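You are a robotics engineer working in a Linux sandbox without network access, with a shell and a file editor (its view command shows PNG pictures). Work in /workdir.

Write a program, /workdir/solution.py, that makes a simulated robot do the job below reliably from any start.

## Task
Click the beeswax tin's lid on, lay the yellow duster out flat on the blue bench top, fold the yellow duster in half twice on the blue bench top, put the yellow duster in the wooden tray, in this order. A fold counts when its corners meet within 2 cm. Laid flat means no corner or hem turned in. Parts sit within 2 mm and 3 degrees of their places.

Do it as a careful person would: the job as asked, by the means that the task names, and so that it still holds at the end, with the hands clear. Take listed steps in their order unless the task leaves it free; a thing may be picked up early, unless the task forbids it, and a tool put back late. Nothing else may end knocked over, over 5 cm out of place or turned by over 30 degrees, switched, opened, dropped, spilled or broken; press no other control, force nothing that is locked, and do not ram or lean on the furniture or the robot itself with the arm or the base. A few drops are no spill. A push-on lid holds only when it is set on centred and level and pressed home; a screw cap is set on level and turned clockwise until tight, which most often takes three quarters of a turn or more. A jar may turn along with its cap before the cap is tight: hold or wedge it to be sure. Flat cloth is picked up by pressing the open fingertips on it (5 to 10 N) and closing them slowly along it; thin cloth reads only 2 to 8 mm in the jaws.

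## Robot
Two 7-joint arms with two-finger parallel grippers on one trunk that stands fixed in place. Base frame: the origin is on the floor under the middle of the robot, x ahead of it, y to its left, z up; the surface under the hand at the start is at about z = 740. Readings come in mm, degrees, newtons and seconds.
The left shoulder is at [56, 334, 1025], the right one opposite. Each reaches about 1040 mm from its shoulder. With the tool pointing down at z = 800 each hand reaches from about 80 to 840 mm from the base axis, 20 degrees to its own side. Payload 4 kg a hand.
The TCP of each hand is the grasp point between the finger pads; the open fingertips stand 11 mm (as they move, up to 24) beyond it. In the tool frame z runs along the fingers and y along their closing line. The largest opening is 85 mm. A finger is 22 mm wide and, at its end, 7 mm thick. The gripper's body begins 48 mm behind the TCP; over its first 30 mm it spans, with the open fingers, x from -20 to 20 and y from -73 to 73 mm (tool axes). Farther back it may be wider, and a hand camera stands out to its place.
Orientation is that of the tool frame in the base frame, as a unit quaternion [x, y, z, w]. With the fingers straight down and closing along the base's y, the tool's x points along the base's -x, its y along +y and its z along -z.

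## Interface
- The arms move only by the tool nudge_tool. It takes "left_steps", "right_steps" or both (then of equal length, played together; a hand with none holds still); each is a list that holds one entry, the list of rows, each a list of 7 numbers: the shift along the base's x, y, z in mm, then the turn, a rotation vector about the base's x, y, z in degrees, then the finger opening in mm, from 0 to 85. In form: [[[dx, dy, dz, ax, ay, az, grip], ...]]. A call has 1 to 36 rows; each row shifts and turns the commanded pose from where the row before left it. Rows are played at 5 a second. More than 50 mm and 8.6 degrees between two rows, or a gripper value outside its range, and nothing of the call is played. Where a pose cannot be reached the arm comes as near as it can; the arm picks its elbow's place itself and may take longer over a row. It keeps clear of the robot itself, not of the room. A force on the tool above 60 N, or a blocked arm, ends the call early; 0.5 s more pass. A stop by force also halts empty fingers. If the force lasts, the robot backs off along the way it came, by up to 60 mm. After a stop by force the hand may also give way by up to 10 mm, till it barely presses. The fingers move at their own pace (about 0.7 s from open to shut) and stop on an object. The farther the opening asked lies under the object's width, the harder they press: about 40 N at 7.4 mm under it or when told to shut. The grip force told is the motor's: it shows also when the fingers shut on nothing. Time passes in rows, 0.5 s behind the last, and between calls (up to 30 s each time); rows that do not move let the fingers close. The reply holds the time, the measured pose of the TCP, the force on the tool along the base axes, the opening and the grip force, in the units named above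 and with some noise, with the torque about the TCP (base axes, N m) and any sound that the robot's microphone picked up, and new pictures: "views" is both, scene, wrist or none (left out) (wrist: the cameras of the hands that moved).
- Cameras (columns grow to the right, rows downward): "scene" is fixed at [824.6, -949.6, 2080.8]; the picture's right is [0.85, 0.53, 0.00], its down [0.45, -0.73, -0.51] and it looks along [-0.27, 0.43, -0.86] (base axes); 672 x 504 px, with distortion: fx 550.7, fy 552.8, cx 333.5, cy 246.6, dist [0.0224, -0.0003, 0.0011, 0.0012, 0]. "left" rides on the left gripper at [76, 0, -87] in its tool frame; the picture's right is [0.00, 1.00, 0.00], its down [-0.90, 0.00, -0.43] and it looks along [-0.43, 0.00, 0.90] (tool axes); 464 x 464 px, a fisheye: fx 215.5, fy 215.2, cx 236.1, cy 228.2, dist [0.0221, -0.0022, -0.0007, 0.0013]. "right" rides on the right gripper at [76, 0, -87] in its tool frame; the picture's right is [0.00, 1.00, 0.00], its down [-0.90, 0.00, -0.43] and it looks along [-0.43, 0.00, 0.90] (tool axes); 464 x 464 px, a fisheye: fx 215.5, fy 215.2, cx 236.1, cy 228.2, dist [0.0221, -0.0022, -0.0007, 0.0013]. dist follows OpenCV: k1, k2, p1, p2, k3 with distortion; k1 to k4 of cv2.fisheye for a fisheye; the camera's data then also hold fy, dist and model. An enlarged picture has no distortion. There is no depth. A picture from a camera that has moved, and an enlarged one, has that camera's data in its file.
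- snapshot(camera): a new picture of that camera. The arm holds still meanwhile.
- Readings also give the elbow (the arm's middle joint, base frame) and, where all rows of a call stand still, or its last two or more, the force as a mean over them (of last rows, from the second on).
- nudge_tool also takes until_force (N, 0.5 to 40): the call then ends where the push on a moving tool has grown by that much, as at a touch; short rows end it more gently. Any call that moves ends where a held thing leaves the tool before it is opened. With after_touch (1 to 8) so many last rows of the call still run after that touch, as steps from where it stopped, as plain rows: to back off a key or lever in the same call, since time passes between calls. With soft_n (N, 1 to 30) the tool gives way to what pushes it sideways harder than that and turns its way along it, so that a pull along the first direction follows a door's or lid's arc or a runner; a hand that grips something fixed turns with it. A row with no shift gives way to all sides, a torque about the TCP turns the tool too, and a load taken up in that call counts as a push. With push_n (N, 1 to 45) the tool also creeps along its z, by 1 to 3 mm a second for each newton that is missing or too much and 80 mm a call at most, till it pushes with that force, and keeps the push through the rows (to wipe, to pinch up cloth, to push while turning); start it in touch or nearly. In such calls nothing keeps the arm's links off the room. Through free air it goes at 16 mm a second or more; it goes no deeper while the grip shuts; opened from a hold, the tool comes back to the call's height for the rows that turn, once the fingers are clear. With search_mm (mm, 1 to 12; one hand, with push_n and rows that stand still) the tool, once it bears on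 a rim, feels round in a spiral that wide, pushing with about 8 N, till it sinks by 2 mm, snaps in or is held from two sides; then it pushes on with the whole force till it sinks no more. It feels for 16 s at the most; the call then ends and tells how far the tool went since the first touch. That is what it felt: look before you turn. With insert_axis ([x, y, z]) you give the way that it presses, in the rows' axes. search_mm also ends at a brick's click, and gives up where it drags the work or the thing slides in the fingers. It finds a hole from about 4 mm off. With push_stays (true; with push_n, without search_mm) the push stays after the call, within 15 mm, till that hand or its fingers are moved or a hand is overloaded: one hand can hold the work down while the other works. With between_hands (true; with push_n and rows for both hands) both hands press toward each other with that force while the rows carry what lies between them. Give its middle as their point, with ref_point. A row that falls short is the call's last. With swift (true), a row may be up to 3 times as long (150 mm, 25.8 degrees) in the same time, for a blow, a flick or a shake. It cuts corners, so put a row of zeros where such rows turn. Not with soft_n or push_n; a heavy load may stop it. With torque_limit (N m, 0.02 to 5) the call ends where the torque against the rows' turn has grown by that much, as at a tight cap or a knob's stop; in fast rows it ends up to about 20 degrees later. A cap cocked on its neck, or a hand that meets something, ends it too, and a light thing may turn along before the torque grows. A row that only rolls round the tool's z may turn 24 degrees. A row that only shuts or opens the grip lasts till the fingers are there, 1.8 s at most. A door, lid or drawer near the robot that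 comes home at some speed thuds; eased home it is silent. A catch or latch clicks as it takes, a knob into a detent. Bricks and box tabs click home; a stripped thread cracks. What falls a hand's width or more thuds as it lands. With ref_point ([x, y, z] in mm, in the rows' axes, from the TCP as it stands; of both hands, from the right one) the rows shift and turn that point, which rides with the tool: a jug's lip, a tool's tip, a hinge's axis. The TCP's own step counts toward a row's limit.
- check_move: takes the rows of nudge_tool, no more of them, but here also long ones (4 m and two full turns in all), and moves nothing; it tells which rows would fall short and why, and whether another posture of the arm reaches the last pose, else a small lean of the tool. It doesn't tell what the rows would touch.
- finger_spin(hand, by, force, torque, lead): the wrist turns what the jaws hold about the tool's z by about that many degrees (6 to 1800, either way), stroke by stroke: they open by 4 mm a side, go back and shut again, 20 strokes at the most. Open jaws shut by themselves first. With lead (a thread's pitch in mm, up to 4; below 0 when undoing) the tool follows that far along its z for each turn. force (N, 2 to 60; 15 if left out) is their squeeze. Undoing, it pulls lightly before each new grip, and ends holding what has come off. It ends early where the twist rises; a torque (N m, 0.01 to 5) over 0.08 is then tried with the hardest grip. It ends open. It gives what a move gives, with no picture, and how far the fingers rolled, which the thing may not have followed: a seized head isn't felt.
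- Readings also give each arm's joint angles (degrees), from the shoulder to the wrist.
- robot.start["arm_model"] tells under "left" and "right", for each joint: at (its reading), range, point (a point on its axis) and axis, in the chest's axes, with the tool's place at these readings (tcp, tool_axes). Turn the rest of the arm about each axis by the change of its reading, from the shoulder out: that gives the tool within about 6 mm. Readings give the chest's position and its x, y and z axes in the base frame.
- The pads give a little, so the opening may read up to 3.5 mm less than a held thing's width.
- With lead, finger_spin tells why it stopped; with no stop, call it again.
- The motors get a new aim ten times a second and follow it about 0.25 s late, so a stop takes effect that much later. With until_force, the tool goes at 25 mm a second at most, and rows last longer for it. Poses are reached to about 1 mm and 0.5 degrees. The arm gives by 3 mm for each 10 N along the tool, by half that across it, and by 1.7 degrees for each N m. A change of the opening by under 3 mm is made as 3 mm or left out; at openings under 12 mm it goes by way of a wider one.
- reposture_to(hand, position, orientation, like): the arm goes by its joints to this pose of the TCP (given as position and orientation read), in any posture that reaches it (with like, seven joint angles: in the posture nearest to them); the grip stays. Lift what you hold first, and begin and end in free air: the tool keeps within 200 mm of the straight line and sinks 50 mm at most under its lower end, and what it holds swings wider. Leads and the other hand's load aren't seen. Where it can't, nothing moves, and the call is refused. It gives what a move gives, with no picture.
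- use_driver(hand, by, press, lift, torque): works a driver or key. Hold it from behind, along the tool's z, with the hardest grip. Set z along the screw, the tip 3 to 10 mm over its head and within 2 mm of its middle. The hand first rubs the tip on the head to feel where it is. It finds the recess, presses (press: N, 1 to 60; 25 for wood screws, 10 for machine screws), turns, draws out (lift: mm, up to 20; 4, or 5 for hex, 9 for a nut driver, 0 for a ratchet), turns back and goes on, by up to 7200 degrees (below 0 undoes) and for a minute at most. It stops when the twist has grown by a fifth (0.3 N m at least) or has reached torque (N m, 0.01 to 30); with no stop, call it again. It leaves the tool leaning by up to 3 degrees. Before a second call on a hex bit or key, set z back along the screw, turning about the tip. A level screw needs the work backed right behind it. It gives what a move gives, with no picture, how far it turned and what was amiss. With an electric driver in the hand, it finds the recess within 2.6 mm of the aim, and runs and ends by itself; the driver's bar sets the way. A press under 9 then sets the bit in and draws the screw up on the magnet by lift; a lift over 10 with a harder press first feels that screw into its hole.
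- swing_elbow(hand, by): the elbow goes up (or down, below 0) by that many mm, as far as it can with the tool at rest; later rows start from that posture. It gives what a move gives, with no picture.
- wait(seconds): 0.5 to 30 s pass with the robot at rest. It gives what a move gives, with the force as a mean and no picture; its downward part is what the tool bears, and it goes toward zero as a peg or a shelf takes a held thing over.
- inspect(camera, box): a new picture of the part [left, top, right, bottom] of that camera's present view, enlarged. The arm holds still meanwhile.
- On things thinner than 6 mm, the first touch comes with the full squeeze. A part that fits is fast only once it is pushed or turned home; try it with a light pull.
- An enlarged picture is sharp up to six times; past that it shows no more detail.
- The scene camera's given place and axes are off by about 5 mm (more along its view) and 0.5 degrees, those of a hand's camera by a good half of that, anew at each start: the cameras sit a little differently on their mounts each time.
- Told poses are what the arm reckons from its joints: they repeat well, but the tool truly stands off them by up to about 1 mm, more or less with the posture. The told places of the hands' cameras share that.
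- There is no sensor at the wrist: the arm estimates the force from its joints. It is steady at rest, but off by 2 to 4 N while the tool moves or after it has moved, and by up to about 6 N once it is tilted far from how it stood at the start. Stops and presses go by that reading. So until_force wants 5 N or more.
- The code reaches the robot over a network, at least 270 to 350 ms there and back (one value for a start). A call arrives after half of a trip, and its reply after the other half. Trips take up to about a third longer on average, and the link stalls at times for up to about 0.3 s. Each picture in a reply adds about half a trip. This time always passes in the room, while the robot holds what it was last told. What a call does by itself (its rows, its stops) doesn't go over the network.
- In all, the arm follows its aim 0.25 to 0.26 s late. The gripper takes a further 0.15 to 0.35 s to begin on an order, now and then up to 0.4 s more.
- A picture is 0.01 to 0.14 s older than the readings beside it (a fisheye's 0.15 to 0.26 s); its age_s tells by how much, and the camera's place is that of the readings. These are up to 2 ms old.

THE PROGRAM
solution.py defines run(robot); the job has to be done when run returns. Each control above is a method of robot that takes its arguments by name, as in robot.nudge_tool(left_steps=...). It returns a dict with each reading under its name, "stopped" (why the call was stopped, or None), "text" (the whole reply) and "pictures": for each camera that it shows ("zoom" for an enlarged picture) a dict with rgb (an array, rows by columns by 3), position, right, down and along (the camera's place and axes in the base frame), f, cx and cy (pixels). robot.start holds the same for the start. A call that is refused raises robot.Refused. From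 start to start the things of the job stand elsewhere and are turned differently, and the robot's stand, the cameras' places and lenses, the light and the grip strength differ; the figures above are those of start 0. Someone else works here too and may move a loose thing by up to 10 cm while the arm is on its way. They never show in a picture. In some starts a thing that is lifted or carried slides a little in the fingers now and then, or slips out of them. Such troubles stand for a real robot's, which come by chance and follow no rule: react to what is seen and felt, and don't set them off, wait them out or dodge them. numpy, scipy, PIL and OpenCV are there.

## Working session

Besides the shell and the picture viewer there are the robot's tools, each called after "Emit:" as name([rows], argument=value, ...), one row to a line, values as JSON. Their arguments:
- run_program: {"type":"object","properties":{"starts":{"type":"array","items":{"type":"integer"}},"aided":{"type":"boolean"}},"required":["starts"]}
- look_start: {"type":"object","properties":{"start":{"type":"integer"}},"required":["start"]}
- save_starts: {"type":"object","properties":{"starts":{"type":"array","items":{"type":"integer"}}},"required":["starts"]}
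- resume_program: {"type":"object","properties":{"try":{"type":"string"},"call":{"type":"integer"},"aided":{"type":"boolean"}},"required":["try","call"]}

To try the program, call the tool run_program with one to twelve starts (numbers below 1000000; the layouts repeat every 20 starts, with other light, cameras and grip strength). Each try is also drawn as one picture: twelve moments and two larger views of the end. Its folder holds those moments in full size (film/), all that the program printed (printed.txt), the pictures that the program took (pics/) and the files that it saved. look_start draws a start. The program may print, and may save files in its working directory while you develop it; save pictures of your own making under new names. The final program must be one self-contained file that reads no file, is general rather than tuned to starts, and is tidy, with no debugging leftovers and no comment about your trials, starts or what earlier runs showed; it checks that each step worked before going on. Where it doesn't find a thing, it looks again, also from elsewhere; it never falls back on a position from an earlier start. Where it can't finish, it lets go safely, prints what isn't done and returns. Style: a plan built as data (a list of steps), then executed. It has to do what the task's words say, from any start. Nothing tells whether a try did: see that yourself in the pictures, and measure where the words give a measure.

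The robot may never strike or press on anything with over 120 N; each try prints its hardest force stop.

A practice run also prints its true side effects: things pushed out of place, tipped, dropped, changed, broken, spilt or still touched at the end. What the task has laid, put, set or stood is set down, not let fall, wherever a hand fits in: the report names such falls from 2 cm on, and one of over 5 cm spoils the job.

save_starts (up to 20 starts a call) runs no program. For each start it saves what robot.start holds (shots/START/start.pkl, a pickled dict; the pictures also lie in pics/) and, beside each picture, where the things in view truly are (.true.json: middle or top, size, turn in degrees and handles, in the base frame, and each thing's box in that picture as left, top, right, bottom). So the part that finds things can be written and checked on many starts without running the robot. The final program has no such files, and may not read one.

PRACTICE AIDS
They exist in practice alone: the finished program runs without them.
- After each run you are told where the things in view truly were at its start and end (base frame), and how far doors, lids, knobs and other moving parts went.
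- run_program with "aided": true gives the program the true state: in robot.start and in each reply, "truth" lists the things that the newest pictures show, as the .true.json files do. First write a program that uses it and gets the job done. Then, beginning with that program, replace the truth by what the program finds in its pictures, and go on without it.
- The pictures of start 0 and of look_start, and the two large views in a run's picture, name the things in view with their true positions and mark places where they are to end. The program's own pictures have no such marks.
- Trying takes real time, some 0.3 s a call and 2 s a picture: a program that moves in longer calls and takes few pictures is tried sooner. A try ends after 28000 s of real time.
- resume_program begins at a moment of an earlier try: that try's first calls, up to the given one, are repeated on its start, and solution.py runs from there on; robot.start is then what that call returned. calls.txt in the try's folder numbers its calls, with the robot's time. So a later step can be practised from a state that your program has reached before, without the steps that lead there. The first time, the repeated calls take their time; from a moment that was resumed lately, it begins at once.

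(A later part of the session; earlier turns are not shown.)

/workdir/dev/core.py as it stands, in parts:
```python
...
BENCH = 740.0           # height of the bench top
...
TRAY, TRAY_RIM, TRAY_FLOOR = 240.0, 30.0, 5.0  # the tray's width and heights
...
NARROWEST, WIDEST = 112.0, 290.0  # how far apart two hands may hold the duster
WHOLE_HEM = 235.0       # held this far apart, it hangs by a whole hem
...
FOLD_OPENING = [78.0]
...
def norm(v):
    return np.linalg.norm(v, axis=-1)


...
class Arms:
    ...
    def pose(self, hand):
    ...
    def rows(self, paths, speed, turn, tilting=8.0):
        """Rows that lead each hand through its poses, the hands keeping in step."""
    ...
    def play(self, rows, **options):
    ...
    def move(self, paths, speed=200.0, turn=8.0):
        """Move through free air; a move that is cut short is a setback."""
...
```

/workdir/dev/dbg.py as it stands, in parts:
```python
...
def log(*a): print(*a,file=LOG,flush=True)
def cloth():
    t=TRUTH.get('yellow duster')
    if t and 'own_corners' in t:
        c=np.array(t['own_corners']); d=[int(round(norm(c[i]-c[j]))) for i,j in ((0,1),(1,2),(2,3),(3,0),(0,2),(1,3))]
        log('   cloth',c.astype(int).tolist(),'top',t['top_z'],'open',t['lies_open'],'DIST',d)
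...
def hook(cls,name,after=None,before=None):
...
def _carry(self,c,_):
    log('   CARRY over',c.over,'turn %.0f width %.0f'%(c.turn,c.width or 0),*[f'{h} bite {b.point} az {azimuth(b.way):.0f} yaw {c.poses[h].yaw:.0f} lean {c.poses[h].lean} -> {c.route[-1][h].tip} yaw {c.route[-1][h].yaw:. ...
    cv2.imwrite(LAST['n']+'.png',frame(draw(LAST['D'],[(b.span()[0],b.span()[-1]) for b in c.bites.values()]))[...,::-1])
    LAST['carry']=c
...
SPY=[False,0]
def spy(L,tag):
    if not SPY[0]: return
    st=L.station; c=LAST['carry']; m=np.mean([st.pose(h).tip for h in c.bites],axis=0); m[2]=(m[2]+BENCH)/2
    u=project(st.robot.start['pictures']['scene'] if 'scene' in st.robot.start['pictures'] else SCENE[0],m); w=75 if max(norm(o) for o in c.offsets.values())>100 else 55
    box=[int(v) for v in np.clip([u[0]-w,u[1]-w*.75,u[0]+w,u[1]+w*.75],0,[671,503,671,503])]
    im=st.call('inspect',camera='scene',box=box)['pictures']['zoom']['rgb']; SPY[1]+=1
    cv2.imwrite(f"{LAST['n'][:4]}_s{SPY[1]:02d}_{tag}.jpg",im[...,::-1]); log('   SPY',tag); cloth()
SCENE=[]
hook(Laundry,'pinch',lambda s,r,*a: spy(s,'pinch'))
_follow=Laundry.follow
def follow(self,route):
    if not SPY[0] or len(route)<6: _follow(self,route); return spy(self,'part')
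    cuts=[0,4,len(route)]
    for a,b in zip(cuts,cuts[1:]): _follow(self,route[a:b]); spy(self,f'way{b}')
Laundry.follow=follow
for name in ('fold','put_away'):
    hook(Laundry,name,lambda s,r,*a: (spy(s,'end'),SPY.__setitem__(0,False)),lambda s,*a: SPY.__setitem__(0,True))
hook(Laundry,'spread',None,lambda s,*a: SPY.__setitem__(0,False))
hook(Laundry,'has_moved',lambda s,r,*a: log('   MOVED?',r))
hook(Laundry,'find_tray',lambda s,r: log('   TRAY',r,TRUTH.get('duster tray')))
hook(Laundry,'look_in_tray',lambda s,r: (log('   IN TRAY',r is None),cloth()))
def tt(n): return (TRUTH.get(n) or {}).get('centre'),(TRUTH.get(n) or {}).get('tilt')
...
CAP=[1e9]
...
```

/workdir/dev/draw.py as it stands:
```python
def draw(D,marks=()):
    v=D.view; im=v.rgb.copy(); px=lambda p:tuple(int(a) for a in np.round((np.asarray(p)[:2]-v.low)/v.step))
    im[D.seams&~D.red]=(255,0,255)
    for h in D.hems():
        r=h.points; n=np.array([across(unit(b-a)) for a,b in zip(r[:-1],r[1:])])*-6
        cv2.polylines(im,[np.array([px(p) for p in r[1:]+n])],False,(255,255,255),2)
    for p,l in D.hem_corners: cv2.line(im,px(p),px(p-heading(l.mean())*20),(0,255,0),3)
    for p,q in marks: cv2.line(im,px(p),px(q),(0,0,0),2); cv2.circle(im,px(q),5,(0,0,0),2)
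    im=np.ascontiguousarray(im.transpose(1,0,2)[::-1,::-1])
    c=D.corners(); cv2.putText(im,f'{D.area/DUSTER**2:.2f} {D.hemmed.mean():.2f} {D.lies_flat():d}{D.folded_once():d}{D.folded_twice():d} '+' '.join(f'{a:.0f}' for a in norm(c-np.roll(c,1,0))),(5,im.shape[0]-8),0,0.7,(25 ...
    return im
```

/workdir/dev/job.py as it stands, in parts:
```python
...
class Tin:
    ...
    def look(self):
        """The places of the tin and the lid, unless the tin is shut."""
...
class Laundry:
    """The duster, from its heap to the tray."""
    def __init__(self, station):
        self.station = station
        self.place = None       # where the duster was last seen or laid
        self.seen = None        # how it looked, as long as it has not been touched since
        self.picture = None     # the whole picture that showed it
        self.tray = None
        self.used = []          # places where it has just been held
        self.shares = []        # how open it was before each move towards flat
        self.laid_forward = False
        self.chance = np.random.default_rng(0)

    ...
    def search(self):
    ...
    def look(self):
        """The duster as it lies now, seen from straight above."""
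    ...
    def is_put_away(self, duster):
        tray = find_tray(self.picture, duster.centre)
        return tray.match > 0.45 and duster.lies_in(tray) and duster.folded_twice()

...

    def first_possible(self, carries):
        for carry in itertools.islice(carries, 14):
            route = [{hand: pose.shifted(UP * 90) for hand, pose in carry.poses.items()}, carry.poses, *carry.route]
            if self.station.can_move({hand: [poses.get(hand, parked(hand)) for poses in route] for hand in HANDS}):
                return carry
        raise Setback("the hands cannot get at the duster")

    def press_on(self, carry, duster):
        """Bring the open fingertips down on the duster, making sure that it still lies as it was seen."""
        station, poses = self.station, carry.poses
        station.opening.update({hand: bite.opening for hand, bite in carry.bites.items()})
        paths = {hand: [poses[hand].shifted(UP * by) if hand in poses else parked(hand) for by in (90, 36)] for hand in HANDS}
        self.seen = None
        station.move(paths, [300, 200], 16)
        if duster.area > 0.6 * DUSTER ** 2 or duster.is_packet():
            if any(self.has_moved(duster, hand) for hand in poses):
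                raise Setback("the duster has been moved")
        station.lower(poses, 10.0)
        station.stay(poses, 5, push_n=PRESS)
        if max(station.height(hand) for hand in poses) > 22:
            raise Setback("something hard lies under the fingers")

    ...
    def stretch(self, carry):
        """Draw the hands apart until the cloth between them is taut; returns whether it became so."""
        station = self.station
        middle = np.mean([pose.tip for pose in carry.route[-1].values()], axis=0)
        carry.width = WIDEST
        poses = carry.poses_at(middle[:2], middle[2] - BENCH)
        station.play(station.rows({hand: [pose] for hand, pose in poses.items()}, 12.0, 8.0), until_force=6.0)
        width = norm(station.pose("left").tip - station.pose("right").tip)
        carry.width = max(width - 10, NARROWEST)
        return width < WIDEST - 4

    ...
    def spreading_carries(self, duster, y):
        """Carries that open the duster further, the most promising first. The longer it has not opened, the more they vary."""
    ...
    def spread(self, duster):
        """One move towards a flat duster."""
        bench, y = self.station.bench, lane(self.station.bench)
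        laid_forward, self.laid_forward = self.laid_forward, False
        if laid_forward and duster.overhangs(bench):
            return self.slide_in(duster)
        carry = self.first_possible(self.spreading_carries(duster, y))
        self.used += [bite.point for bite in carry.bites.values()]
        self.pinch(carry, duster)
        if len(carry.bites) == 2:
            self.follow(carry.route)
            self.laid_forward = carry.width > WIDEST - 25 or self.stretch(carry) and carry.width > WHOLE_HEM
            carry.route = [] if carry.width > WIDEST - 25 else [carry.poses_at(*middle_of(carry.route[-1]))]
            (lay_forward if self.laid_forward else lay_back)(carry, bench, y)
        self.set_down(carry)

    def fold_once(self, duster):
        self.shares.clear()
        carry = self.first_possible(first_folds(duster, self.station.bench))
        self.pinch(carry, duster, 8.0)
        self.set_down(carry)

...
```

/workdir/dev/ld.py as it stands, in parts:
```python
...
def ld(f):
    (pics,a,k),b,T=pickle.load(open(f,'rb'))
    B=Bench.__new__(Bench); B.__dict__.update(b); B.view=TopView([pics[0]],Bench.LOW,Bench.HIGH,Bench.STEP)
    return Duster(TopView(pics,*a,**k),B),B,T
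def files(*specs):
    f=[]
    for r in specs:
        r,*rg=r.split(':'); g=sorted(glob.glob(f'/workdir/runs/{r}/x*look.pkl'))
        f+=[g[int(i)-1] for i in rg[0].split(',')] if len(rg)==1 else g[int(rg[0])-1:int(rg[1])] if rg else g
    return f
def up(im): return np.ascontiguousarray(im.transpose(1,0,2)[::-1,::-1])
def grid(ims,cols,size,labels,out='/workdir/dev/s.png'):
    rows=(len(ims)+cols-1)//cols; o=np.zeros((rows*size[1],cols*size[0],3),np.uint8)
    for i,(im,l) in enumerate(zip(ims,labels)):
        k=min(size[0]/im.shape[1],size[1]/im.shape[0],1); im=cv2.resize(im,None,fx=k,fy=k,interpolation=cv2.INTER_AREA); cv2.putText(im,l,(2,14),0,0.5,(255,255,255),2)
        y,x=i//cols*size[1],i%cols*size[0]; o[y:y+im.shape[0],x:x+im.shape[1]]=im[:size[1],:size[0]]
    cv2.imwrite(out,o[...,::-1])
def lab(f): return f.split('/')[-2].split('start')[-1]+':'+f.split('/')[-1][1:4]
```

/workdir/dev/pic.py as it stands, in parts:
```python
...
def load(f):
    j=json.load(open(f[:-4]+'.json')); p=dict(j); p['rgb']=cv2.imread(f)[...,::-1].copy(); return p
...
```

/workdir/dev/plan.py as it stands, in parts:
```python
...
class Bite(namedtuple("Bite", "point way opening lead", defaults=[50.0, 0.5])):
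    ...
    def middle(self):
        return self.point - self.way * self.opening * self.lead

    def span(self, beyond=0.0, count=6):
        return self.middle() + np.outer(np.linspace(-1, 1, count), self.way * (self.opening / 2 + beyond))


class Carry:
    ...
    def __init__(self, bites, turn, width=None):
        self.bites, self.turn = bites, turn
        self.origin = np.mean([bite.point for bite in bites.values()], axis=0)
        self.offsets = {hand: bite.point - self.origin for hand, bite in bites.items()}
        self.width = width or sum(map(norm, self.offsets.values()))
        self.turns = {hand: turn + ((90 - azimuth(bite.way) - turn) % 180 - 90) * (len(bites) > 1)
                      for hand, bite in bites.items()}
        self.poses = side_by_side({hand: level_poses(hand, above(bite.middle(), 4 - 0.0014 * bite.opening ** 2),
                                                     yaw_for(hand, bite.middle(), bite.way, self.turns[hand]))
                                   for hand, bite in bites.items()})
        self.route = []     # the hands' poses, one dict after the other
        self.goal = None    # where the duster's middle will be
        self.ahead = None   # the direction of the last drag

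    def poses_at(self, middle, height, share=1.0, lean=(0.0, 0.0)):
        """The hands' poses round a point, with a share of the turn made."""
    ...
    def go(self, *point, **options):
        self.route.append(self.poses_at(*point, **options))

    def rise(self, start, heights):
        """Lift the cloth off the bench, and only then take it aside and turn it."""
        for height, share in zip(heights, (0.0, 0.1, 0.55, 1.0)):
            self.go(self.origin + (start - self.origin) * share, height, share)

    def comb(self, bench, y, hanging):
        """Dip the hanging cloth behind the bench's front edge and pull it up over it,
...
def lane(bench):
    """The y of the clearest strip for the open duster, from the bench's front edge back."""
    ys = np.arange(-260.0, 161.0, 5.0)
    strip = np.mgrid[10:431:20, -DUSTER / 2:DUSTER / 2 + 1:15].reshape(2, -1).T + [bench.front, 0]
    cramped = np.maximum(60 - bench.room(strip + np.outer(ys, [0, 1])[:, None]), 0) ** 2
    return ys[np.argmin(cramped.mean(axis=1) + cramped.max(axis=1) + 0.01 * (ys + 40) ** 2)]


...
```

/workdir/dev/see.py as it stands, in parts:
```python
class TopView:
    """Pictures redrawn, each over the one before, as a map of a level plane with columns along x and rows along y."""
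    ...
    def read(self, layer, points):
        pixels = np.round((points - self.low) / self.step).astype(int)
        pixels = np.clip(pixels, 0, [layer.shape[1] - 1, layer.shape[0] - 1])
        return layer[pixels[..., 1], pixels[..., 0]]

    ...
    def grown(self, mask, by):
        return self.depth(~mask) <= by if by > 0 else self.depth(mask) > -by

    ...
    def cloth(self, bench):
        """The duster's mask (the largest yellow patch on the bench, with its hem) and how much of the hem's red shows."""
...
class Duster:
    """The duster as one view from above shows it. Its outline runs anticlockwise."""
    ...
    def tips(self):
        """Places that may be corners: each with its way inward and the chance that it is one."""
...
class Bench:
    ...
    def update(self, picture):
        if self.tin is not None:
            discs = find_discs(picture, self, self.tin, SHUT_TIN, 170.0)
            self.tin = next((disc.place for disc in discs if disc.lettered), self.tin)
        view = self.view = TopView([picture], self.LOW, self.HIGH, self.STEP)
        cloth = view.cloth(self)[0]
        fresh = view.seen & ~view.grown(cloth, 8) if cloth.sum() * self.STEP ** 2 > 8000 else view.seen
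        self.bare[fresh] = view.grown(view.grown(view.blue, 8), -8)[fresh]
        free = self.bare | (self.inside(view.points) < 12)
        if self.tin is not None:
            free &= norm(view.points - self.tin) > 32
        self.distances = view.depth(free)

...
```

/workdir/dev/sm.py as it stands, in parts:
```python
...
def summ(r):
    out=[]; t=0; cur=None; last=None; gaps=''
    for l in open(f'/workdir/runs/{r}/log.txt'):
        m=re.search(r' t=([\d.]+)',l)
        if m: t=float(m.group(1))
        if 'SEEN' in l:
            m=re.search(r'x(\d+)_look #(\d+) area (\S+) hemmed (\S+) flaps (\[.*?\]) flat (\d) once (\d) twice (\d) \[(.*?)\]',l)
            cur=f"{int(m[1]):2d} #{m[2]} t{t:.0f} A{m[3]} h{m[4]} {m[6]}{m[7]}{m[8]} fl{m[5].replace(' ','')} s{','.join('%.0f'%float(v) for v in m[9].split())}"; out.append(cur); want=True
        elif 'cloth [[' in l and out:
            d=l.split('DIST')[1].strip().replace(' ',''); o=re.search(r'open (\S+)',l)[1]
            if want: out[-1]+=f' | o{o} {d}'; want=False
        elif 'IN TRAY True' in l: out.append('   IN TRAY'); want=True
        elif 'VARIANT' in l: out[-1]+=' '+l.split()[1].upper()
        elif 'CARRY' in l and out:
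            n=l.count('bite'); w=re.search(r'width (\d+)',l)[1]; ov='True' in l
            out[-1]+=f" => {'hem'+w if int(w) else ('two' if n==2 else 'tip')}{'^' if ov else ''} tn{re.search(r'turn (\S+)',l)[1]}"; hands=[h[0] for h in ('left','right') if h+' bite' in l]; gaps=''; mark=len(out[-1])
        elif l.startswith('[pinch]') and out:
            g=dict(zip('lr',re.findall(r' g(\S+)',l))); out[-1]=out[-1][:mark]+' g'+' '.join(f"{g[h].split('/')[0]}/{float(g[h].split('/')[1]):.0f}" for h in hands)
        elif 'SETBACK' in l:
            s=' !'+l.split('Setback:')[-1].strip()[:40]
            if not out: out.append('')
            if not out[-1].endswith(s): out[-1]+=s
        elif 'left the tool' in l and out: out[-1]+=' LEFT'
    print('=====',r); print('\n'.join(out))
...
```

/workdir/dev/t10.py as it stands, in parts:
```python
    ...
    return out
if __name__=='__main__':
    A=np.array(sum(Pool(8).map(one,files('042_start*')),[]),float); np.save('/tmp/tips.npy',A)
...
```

```bash
cd /workdir/dev; python3 - <<'E'
p='/workdir/dev/job.py'; s=open(p).read()
s=s.replace('''            self.laid_forward = carry.width > WIDEST - 25 or self.stretch(carry) and carry.width > WHOLE_HEM
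            carry.route = [] if carry.width > WIDEST - 25 else [carry.poses_at(*middle_of(carry.route[-1]))]
''','''            taut = self.stretch(carry) if carry.width < WIDEST - 25 else carry.width < WIDEST + 8
            self.laid_forward = taut and carry.width > WHOLE_HEM
            carry.route = [carry.poses_at(*carry.hung)]
''')
s=s.replace('''        middle = np.mean([pose.tip for pose in carry.route[-1].values()], axis=0)
        carry.width = WIDEST
        poses = carry.poses_at(middle[:2], middle[2] - BENCH)
        station.play(station.rows({hand: [pose] for hand, pose in poses.items()}, 12.0, 8.0), until_force=6.0)
''','''        carry.width = WIDEST
        station.play(station.rows({hand: [pose] for hand, pose in carry.poses_at(*carry.hung).items()}, 12.0, 8.0), until_force=6.0)
''')
s=s.replace('''    def first_possible(self, carries):
''','''    def first_possible(self, carries):
        self.seen = None
''')
s=s.replace('''        self.seen = None
        station.move(paths, [300, 200], 16)''','''        station.move(paths, [300, 200], 16)''')
open(p,'w').write(s)
p='/workdir/dev/plan.py'; s=open(p).read()
s=s.replace('''        self.goal = None    # where''','''        self.hung = None    # the place and height to which they first rise
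        self.goal = None    # where''')
s=s.replace('''            self.go(self.origin + (start - self.origin) * share, height, share)
''','''            self.go(self.origin + (start - self.origin) * share, height, share)
        self.hung = start, heights[-1]
''')
open(p,'w').write(s)

p='/workdir/dev/dbg.py'; s=open(p).read()
s=s.replace("log('   CARRY over',c.over,'turn %.0f width %.0f'%(c.turn,c.width or 0)","log('   CARRY',LAST.get('kind'),'turn %.0f width %.0f'%(c.turn,c.width or 0)")
a=s.index("hook(Laundry,'pinch',lambda"); b=s.index("hook(Laundry,'has_moved'")
s=s[:a]+'''hook(Laundry,'pinch',lambda s,r,*a: spy(s,'pinch'))
hook(Laundry,'follow',lambda s,r,*a: spy(s,'landed'))
for name in ('fold_once','fold_again','put_away','spread','slide_in'):
    hook(Laundry,name,None,lambda s,*a,name=name: (SPY.__setitem__(0,name in SPIED),LAST.__setitem__('kind',name)))
SPIED=['fold_again','put_away']
hook(Laundry,'stretch',lambda s,r,c: log('   STRETCH taut',r,'width %.0f'%c.width))
hook(Laundry,'set_down',None,lambda s,c,*a: log('   LAY','forward' if s.laid_forward else 'other'))
hook(Station,'reposture',lambda s,r,h,p: log('   REPOSTURE',h))
'''+s[b:]
s=s.replace("hook(Laundry,'look_in_tray',lambda s,r: (log('   IN TRAY',r is None),cloth()))","hook(Laundry,'is_put_away',lambda s,r,D: log('   IN TRAY',r))")
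open(p,'w').write(s)

p='/workdir/dev/sm.py'; s=open(p).read()
a=s.index("        elif 'IN TRAY True'"); b=s.index("        elif l.startswith('[pinch]')")
s=s[:a]+'''        elif 'IN TRAY True' in l: out[-1]+=' IN TRAY'
        elif 'VARIANT' in l: out[-1]+=' '+l.split()[1].upper()
        elif 'CARRY' in l and out:
            n=l.count('bite'); w=re.search(r'width (\\d+)',l)[1]; k=l.split()[1]
            out[-1]+=f" => {k if k!='spread' else 'pair'+w if n==2 else 'tip'} tn{re.search(r'turn (\\S+)',l)[1]}"; hands=[h[0] for h in ('left','right') if h+' bite' in l]; gaps=''; mark=len(out[-1])
        elif 'STRETCH' in l: out[-1]+=(' taut' if 'True' in l else ' slack')+l.split()[-1]
        elif 'LAY forward' in l: out[-1]+=' FWD'
        elif 'REPOSTURE' in l and out: out[-1]+=' (rp)'
'''+s[b:]
open(p,'w').write(s)
E
cat > big.py <<'E'
CAP[0]=560
_mp=make_plan
_ft=Duster.folded_twice
Duster.folded_twice=lambda D: _ft(D) and not getattr(D,'redo',False)
def make_plan(st):
    p=_mp(st); L=p[2].look.__self__; n=[int(abs(st.robot.start['right_position'][0])*10)]
    def first(D):
        n[0]+=1; FOLD_OPENING[0]=[78.,50.][n[0]%2]; log('   VARIANT',int(FOLD_OPENING[0])); L.fold_once(D)
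    def done(D):
        r=L.is_put_away(D)
        if r and st.state['time']<CAP[0]-120: D.redo=True; return False
        return r
    p[2]=p[2]._replace(tries=99)
    p[3]=p[3]._replace(act=first)
    p[5]=p[5]._replace(done=done)
    return p[:1]+p[2:]
E
./mk.sh core.py see.py plan.py job.py draw.py
cat > t11.py <<'E'
from ld import *
from multiprocessing import Pool
import types
def one(f):
    D,B,T=ld(f); t0=time.time()
    L=Laundry(types.SimpleNamespace(bench=B)); y=lane(B)
    c=next(L.spreading_carries(D,y),None)
    cs=np.array(T['yellow duster']['own_corners'])[:,:2]
    if c is None: return f,None,'NONE'
    near=[]
    for b in c.bites.values():
        d=norm(cs-b.span()[0]); near.append((int(d.argmin()),int(d.min())))
    kind='tip' if len(near)==1 else 'hem' if all(b.opening==50 for b in c.bites.values()) else 'loose'
    im=draw(D,[(b.span()[0],b.span()[-1]) for b in c.bites.values()])
    return f,im,f'{D.area/330**2:.2f} {kind} w{c.width:.0f} tn{c.turn:.0f} {near} y{y:.0f} {time.time()-t0:.1f}s'
if __name__=='__main__':
    R=Pool(2).map(one,files(*sys.argv[1:]))
    for f,im,s in R: print(lab(f),s)
    R=[r for r in R if 'loose' in r[2]][:20]
    grid([r[1] for r in R],5,(380,380),[lab(r[0])+' '+r[2][5:] for r in R])
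E
python3 t11.py '042_start[23]' 042_start0:1:6 042_start1:1:5
```

```text
2:001 0.22 tip w0 tn-65 [(1, 9)] y-100 0.8s
2:002 0.59 loose w329 tn-8 [(3, 7), (1, 9)] y-100 0.2s
2:003 0.56 loose w284 tn5 [(1, 33), (3, 31)] y-100 0.2s
2:004 0.31 tip w0 tn-40 [(3, 29)] y-90 1.3s
2:005 0.57 loose w273 tn-38 [(1, 5), (3, 9)] y-90 0.3s
2:006 0.50 loose w152 tn-68 [(1, 1), (0, 6)] y-90 0.2s
2:007 0.50 hem w209 tn25 [(3, 14), (2, 24)] y-90 0.4s
2:008 0.55 loose w244 tn-96 [(2, 10), (1, 7)] y-90 0.4s
2:009 0.34 loose w241 tn-40 [(3, 26), (0, 8)] y-90 0.2s
2:010 0.27 tip w0 tn-115 [(0, 33)] y-90 1.0s
2:011 0.35 loose w302 tn-39 [(0, 5), (2, 8)] y-90 0.2s
2:012 0.38 loose w225 tn-48 [(0, 9), (1, 3)] y-90 0.2s
2:013 0.36 loose w196 tn-54 [(1, 9), (2, 35)] y-90 0.1s
2:014 0.25 tip w0 tn-125 [(0, 48)] y-90 0.8s
2:015 0.30 tip w0 tn-95 [(0, 7)] y-90 0.8s
2:016 0.38 loose w177 tn-31 [(0, 9), (1, 5)] y-90 0.3s
2:017 0.37 tip w0 tn-80 [(0, 21)] y-90 2.4s
2:018 0.30 tip w0 tn-25 [(0, 5)] y-90 0.8s
2:019 0.32 tip w0 tn-15 [(0, 6)] y-90 0.8s
2:020 0.35 loose w315 tn-38 [(2, 5), (0, 5)] y-90 0.1s
2:021 0.42 loose w232 tn-37 [(1, 6), (0, 6)] y-90 0.2s
2:022 0.54 hem w277 tn-41 [(1, 22), (2, 20)] y-90 0.2s
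2:023 0.95 hem w271 tn-87 [(0, 25), (1, 27)] y-100 0.3s
2:024 0.83 hem w285 tn-0 [(2, 20), (3, 22)] y-100 0.3s
3:001 0.23 tip w0 tn97 [(1, 8)] y-40 1.1s
3:002 0.48 loose w321 tn-5 [(1, 2), (3, 4)] y-40 0.1s
3:003 0.39 loose w301 tn-7 [(0, 7), (2, 54)] y-35 0.1s
3:004 0.59 loose w323 tn-6 [(0, 15), (2, 6)] y-35 0.1s
3:005 0.42 loose w327 tn10 [(2, 19), (0, 5)] y-35 0.2s
3:006 0.42 loose w268 tn1 [(2, 57), (0, 7)] y-140 0.1s
3:007 0.41 loose w271 tn3 [(2, 33), (0, 6)] y-140 0.1s
3:008 0.31 tip w0 tn-51 [(2, 26)] y-140 0.8s
3:009 0.40 loose w323 tn-17 [(0, 37), (2, 1)] y-110 0.1s
3:010 0.34 loose w201 tn19 [(2, 12), (1, 29)] y-40 0.1s
3:011 0.32 tip w0 tn65 [(0, 4)] y5 0.7s
3:012 0.42 loose w229 tn16 [(3, 11), (0, 14)] y-40 0.1s
3:013 0.45 loose w140 tn-27 [(0, 24), (3, 4)] y-35 0.2s
3:014 0.48 hem w280 tn12 [(0, 17), (1, 18)] y-40 0.2s
3:015 0.43 loose w305 tn23 [(2, 15), (0, 17)] y-90 0.3s
3:016 0.31 tip w0 tn-95 [(2, 47)] y75 0.9s
3:017 0.38 loose w165 tn18 [(1, 12), (0, 5)] y-120 0.2s
3:018 0.37 loose w313 tn-13 [(2, 4), (0, 3)] y-40 0.2s
3:019 0.41 loose w253 tn14 [(3, 98), (0, 2)] y-120 0.1s
3:020 0.44 loose w211 tn13 [(1, 7), (0, 6)] y-105 0.2s
3:021 0.31 tip w0 tn55 [(2, 7)] y120 0.8s
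3:022 0.31 tip w0 tn20 [(2, 7)] y60 0.8s
3:023 0.39 loose w112 tn29 [(3, 72), (0, 4)] y-100 0.1s
3:024 0.34 loose w121 tn21 [(3, 41), (0, 5)] y-140 0.1s
3:025 0.43 loose w327 tn1 [(2, 17), (0, 4)] y115 0.2s
0:001 0.22 tip w0 tn94 [(1, 3)] y-155 0.8s
0:002 0.27 hem w165 tn24 [(3, 43), (0, 17)] y-150 0.2s
0:003 0.37 loose w217 tn41 [(3, 5), (1, 9)] y-155 0.1s
0:004 0.40 tip w0 tn-19 [(0, 9)] y-155 0.8s
0:005 0.40 loose w223 tn10 [(0, 33), (3, 8)] y-155 0.2s
0:006 0.63 hem w285 tn-23 [(0, 24), (3, 22)] y-155 0.3s
1:001 0.24 tip w0 tn-67 [(1, 6)] y5 0.9s
1:002 0.28 tip w0 tn-13 [(1, 5)] y30 0.8s
1:003 0.29 tip w0 tn10 [(1, 3)] y30 0.8s
1:004 0.59 loose w310 tn-1 [(3, 9), (1, 3)] y30 0.2s
1:005 0.83 hem w258 tn-4 [(0, 24), (1, 37)] y30 0.2s
```

View /workdir/dev/s.png

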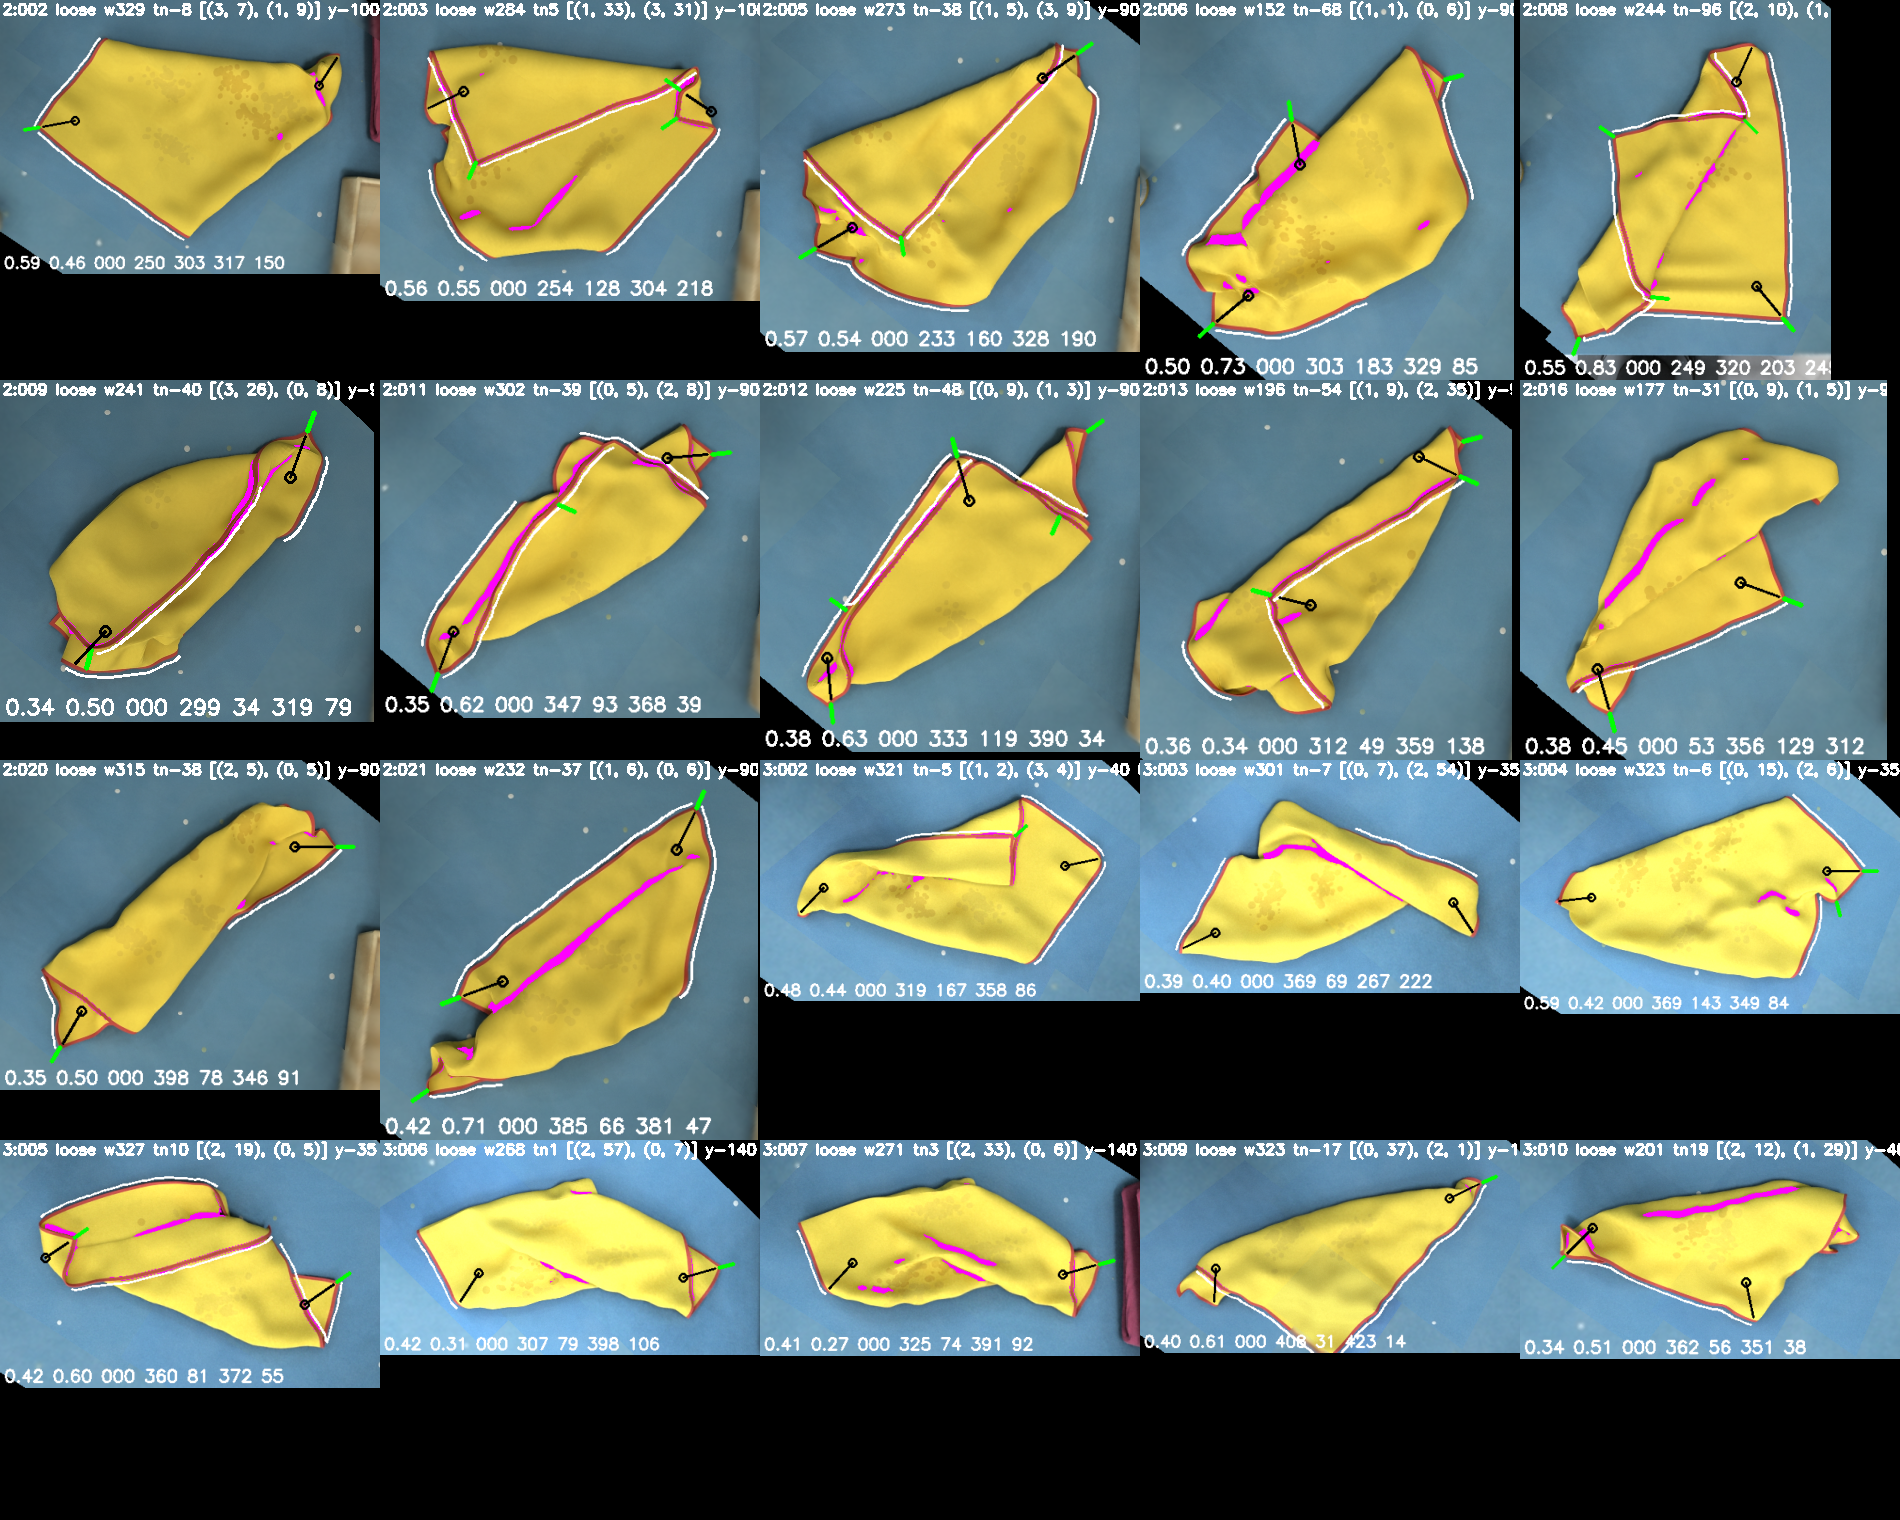

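```bash
cd /workdir/dev; cp s.png s1.png; python3 - <<'E'
from ld import *
fs=files('042_start3:1,5,6,11,16,21,25','042_start0:3')
ims=[]
for f in fs:
    D,B,T=ld(f); im=B.view.rgb.copy(); im[~B.bare]=im[~B.bare]//3+[100,0,0]; ims.append(cv2.resize(up(im),None,fx=1.15,fy=1.15)); print(B.front,B.ends,B.tin)
grid(ims,4,(460,280),[lab(f) for f in fs],'/workdir/dev/s2.png')
E
```

```text
274.0 [-604.  592.] [378. 351.]
274.0 [-604.  592.] [378. 351.]
274.0 [-604.  592.] [378. 351.]
274.0 [-604.  592.] [378. 351.]
274.0 [-604.  592.] [378. 351.]
274.0 [-604.  592.] [378. 351.]
274.0 [-604.  592.] [378. 351.]
234.0 [-656.  536.] [404.  63.]
```

View /workdir/dev/s2.png

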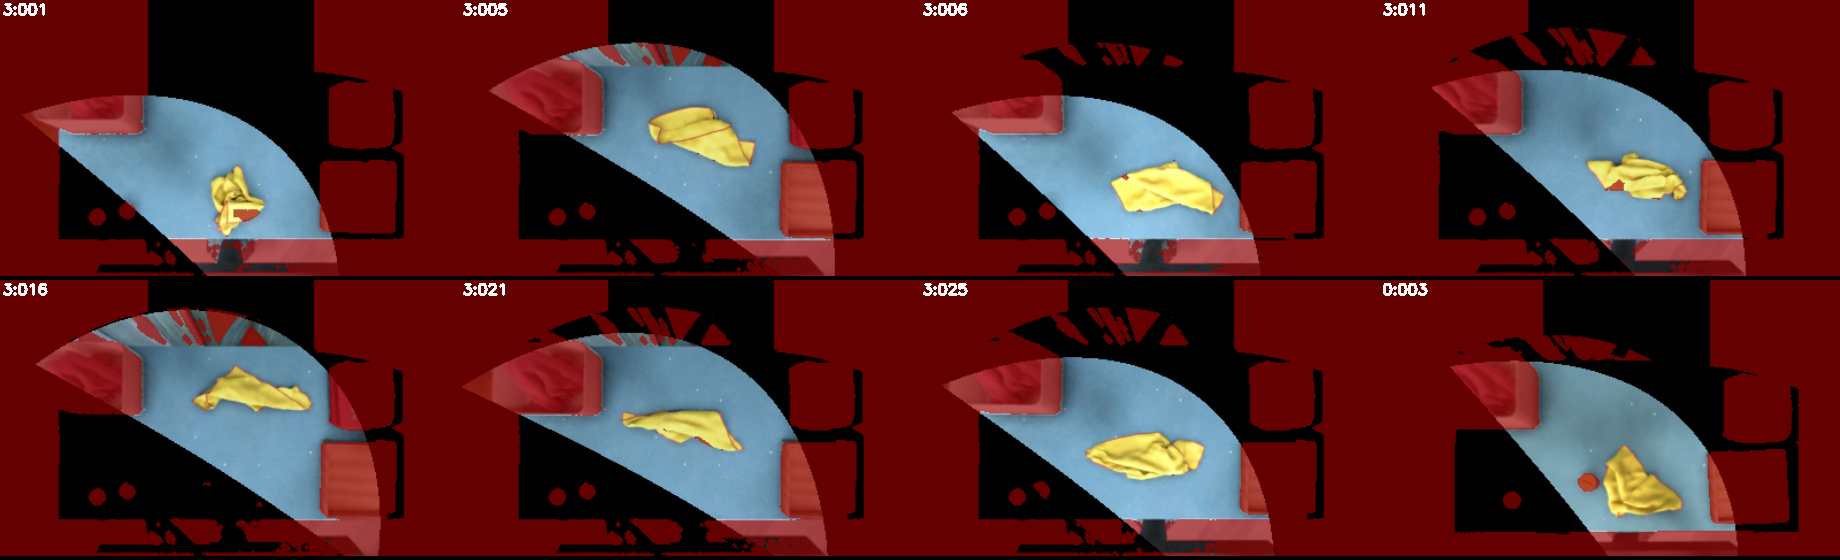

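```bash
cd /workdir/dev; grep -h 'BENCH' ../runs/042*/log.txt ../runs/025*/log.txt | cut -c1-200; python3 - <<'E'
from ld import *
for s in (0,1,2,3,4,8,10,11,13,14,18,19):
    o=[]
    for f in files(f'042_start{s}')[:9]:
        (pics,a,k),b,T=pickle.load(open(f,'rb'))
        v=TopView([pics[0]],(b['front']-60,-400),(b['front']+60,300),2.)
        rows=v.seen.all(axis=1)&v.blue[:,-12:].all(axis=1)&(abs(v.points[:,0,1]-v.eye[1])<250)
        if rows.sum()>20:
            e=v.points[0,-1,0]-2*np.argmin(np.c_[v.blue[rows][:,::-1],np.zeros(rows.sum(),bool)],axis=1); o.append('%.0f(%.0f)'%(np.median(e),v.eye[0]-b['front']))
    t=T['blue bench top']; print(s,b['front'],t['top'][0]-290,*o)
E
```

```text
   BENCH 234.0 [-656.  536.] {'name': 'blue bench top', 'top': [528.0, -60.0, 740.0], 'size': [1180.0, 580.0], 'yaw': -90.0}
   BENCH 330.0 [-604.  584.] {'name': 'blue bench top', 'top': [628.0, -10.0, 740.0], 'size': [1180.0, 580.0], 'yaw': -90.0}
   BENCH 278.0 [-664.  540.] {'name': 'blue bench top', 'top': [578.0, -60.0, 740.0], 'size': [1180.0, 580.0], 'yaw': -90.0}
   BENCH 230.0 [-700.  488.] {'name': 'blue bench top', 'top': [528.0, -110.0, 740.0], 'size': [1180.0, 580.0], 'yaw': -90.0}
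   BENCH 430.0 [-596.  588.] {'name': 'blue bench top', 'top': [728.0, -10.0, 740.0], 'size': [1180.0, 580.0], 'yaw': -90.0}
   BENCH 378.0 [-668.  540.] {'name': 'blue bench top', 'top': [678.0, -60.0, 740.0], 'size': [1180.0, 580.0], 'yaw': -90.0}
   BENCH 278.0 [-652.  540.] {'name': 'blue bench top', 'top': [578.0, -60.0, 740.0], 'size': [1180.0, 580.0], 'yaw': -90.0}
   BENCH 426.0 [-656.  540.] {'name': 'blue bench top', 'top': [728.0, -60.0, 740.0], 'size': [1180.0, 580.0], 'yaw': -90.0}
   BENCH 382.0 [-660.  540.] {'name': 'blue bench top', 'top': [678.0, -60.0, 740.0], 'size': [1180.0, 580.0], 'yaw': -90.0}
   BENCH 274.0 [-604.  592.] {'name': 'blue bench top', 'top': [578.0, -10.0, 740.0], 'size': [1180.0, 580.0], 'yaw': -90.0}
   BENCH 230.0 [-656.  540.] {'name': 'blue bench top', 'top': [528.0, -60.0, 740.0], 'size': [1180.0, 580.0], 'yaw': -90.0}
   BENCH 230.0 [-608.  584.] {'name': 'blue bench top', 'top': [528.0, -10.0, 740.0], 'size': [1180.0, 580.0], 'yaw': -90.0}
   BENCH 234.0 [-656.  536.] {'name': 'blue bench top', 'top': [528.0, -60.0, 740.0], 'size': [1180.0, 580.0], 'yaw': -90.0}
   BENCH 330.0 [-604.  588.] {'name': 'blue bench top', 'top': [628.0, -10.0, 740.0], 'size': [1180.0, 580.0], 'yaw': -90.0}
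   BENCH 382.0 [-660.  540.] {'name': 'blue bench top', 'top': [678.0, -60.0, 740.0], 'size': [1180.0, 580.0], 'yaw': -90.0}
   BENCH 274.0 [-604.  592.] {'name': 'blue bench top', 'top': [578.0, -10.0, 740.0], 'size': [1180.0, 580.0], 'yaw': -90.0}
   BENCH 230.0 [-656.  540.] {'name': 'blue bench top', 'top': [528.0, -60.0, 740.0], 'size': [1180.0, 580.0], 'yaw': -90.0}
   BENCH 330.0 [-562.2  648. ] {'name': 'blue bench top', 'top': [628.0, 40.0, 740.0], 'size': [1180.0, 580.0], 'yaw': -90.0}
   BENCH 382.0 [-608.  588.] {'name': 'blue bench top', 'top': [678.0, -10.0, 740.0], 'size': [1180.0, 580.0], 'yaw': -90.0}
   BENCH 334.0 [-596.  588.] {'name': 'blue bench top', 'top': [628.0, -10.0, 740.0], 'size': [1180.0, 580.0], 'yaw': -90.0}
0 234.0 238.0 234(153) 236(329) 234(177) 236(351) 236(369) 236(370) 234(258) 236(321) 236(322)
1 330.0 338.0 328(101) 326(167) 324(197) 324(208) 326(170) 326(121) 326(106) 328(228)
2 382.0 388.0 378(151) 382(272) 382(262) 380(262) 380(226) 380(227) 380(227) 380(201) 380(226)
3 274.0 288.0 274(150) 272(267) 274(186) 274(287) 270(348) 274(136) 272(256)
4 230.0 238.0 228(147) 228(279) 228(259) 228(209) 228(205) 228(339) 228(342) 228(272)
8 230.0 238.0 226(150) 226(389) 226(380) 226(309) 226(379) 226(380) 226(379)
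10 278.0 288.0 278(149) 278(272) 276(167) 276(292) 276(325) 276(353) 278(251) 276(252) 278(252)
11 230.0 238.0 230(151) 230(287) 232(260) 230(256) 230(153) 230(169)
13 430.0 438.0 430(133) 428(205) 428(154) 430(183) 430(153) 430(131) 430(135) 428(155) 430(143)
14 378.0 388.0 378(94) 380(274) 380(235) 380(226) 380(245) 376(221) 378(171) 380(221) 378(171)
18 278.0 288.0 278(150) 278(355) 280(252) 278(256) 278(265) 278(257)
19 426.0 438.0 428(150) 428(210) 430(80) 430(145) 428(190) 428(125) 428(231) 428(265)
```

```bash
cd /workdir/dev; python3 - <<'E'
p='/workdir/dev/see.py'; s=open(p).read()
s=s.replace('''        self.bare[fresh] = view.grown(view.grown(view.blue, 8), -8)[fresh]
''','''        self.bare[fresh] = view.grown(view.grown(view.blue, 8), -8)[fresh]
        self.bare |= view.seen & ~fresh & ~view.grown(view.grown(~self.bare, -45), 70)
''')
open(p,'w').write(s)
E
./mk.sh core.py see.py plan.py job.py draw.py
cat > t12.py <<'E'
from ld import *
from multiprocessing import Pool
def one(f):
    D,B,T=ld(f); out=[]
    if not .3<D.area/330**2<.8: return out
    c=np.array(T['yellow duster']['own_corners'])[:,:2]
    dia=norm(D.outline[::3,None]-D.outline[::3]).max()
    for (p,u,a),(q,v,b) in itertools.combinations(D.tips(),2):
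        dp,dq=norm(c-p),norm(c-q)
        if a*b>0.25 and 150<norm(p-q)<380:
            adj=any(dp[i]<40 and dq[j]<40 for i in range(4) for j in ((i+1)%4,(i+3)%4)); dg=any(dp[i]<40 and dq[(i+2)%4]<40 for i in range(4))
            out.append((norm(p-q),norm(p-q)/dia,norm((p+q)/2-D.centre),adj,dg,u@v))
    return out
if __name__=='__main__':
    A=np.array(sum(Pool(2).map(one,files('042_start*')),[]),float)
    for col,name,bins in ((0,'dist',(150,200,250,290,320,345,380)),(1,'ratio',(0,.5,.6,.7,.8,.9,1.1)),(2,'mid',(0,20,40,60,80,120,200)),(5,'dot',(-1,-.8,-.5,0,.5,1))):
        for lo,hi in zip(bins,bins[1:]):
            m=(A[:,col]>=lo)&(A[:,col]<hi)&((A[:,0]<345)|(col==0))
            if m.any(): print(name,lo,hi,m.sum(),'adj %.2f diag %.2f'%(A[m,3].mean(),A[m,4].mean()))
E
python3 t12.py
```

```text
dist 150 200 63 adj 0.44 diag 0.06
dist 200 250 83 adj 0.64 diag 0.08
dist 250 290 50 adj 0.68 diag 0.08
dist 290 320 58 adj 0.64 diag 0.21
dist 320 345 68 adj 0.56 diag 0.41
dist 345 380 48 adj 0.08 diag 0.46
ratio 0 0.5 62 adj 0.53 diag 0.06
ratio 0.5 0.6 61 adj 0.61 diag 0.02
ratio 0.6 0.7 53 adj 0.64 diag 0.11
ratio 0.7 0.8 55 adj 0.67 diag 0.04
ratio 0.8 0.9 62 adj 0.50 diag 0.42
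ratio 0.9 1.1 29 adj 0.62 diag 0.55
mid 0 20 10 adj 0.30 diag 0.30
mid 20 40 37 adj 0.32 diag 0.32
mid 40 60 55 adj 0.38 diag 0.22
mid 60 80 71 adj 0.66 diag 0.27
mid 80 120 87 adj 0.68 diag 0.10
mid 120 200 62 adj 0.77 diag 0.00
dot -1 -0.8 58 adj 0.41 diag 0.12
dot -0.8 -0.5 41 adj 0.63 diag 0.15
dot -0.5 0 69 adj 0.75 diag 0.28
dot 0 0.5 78 adj 0.58 diag 0.18
dot 0.5 1 74 adj 0.58 diag 0.12
```

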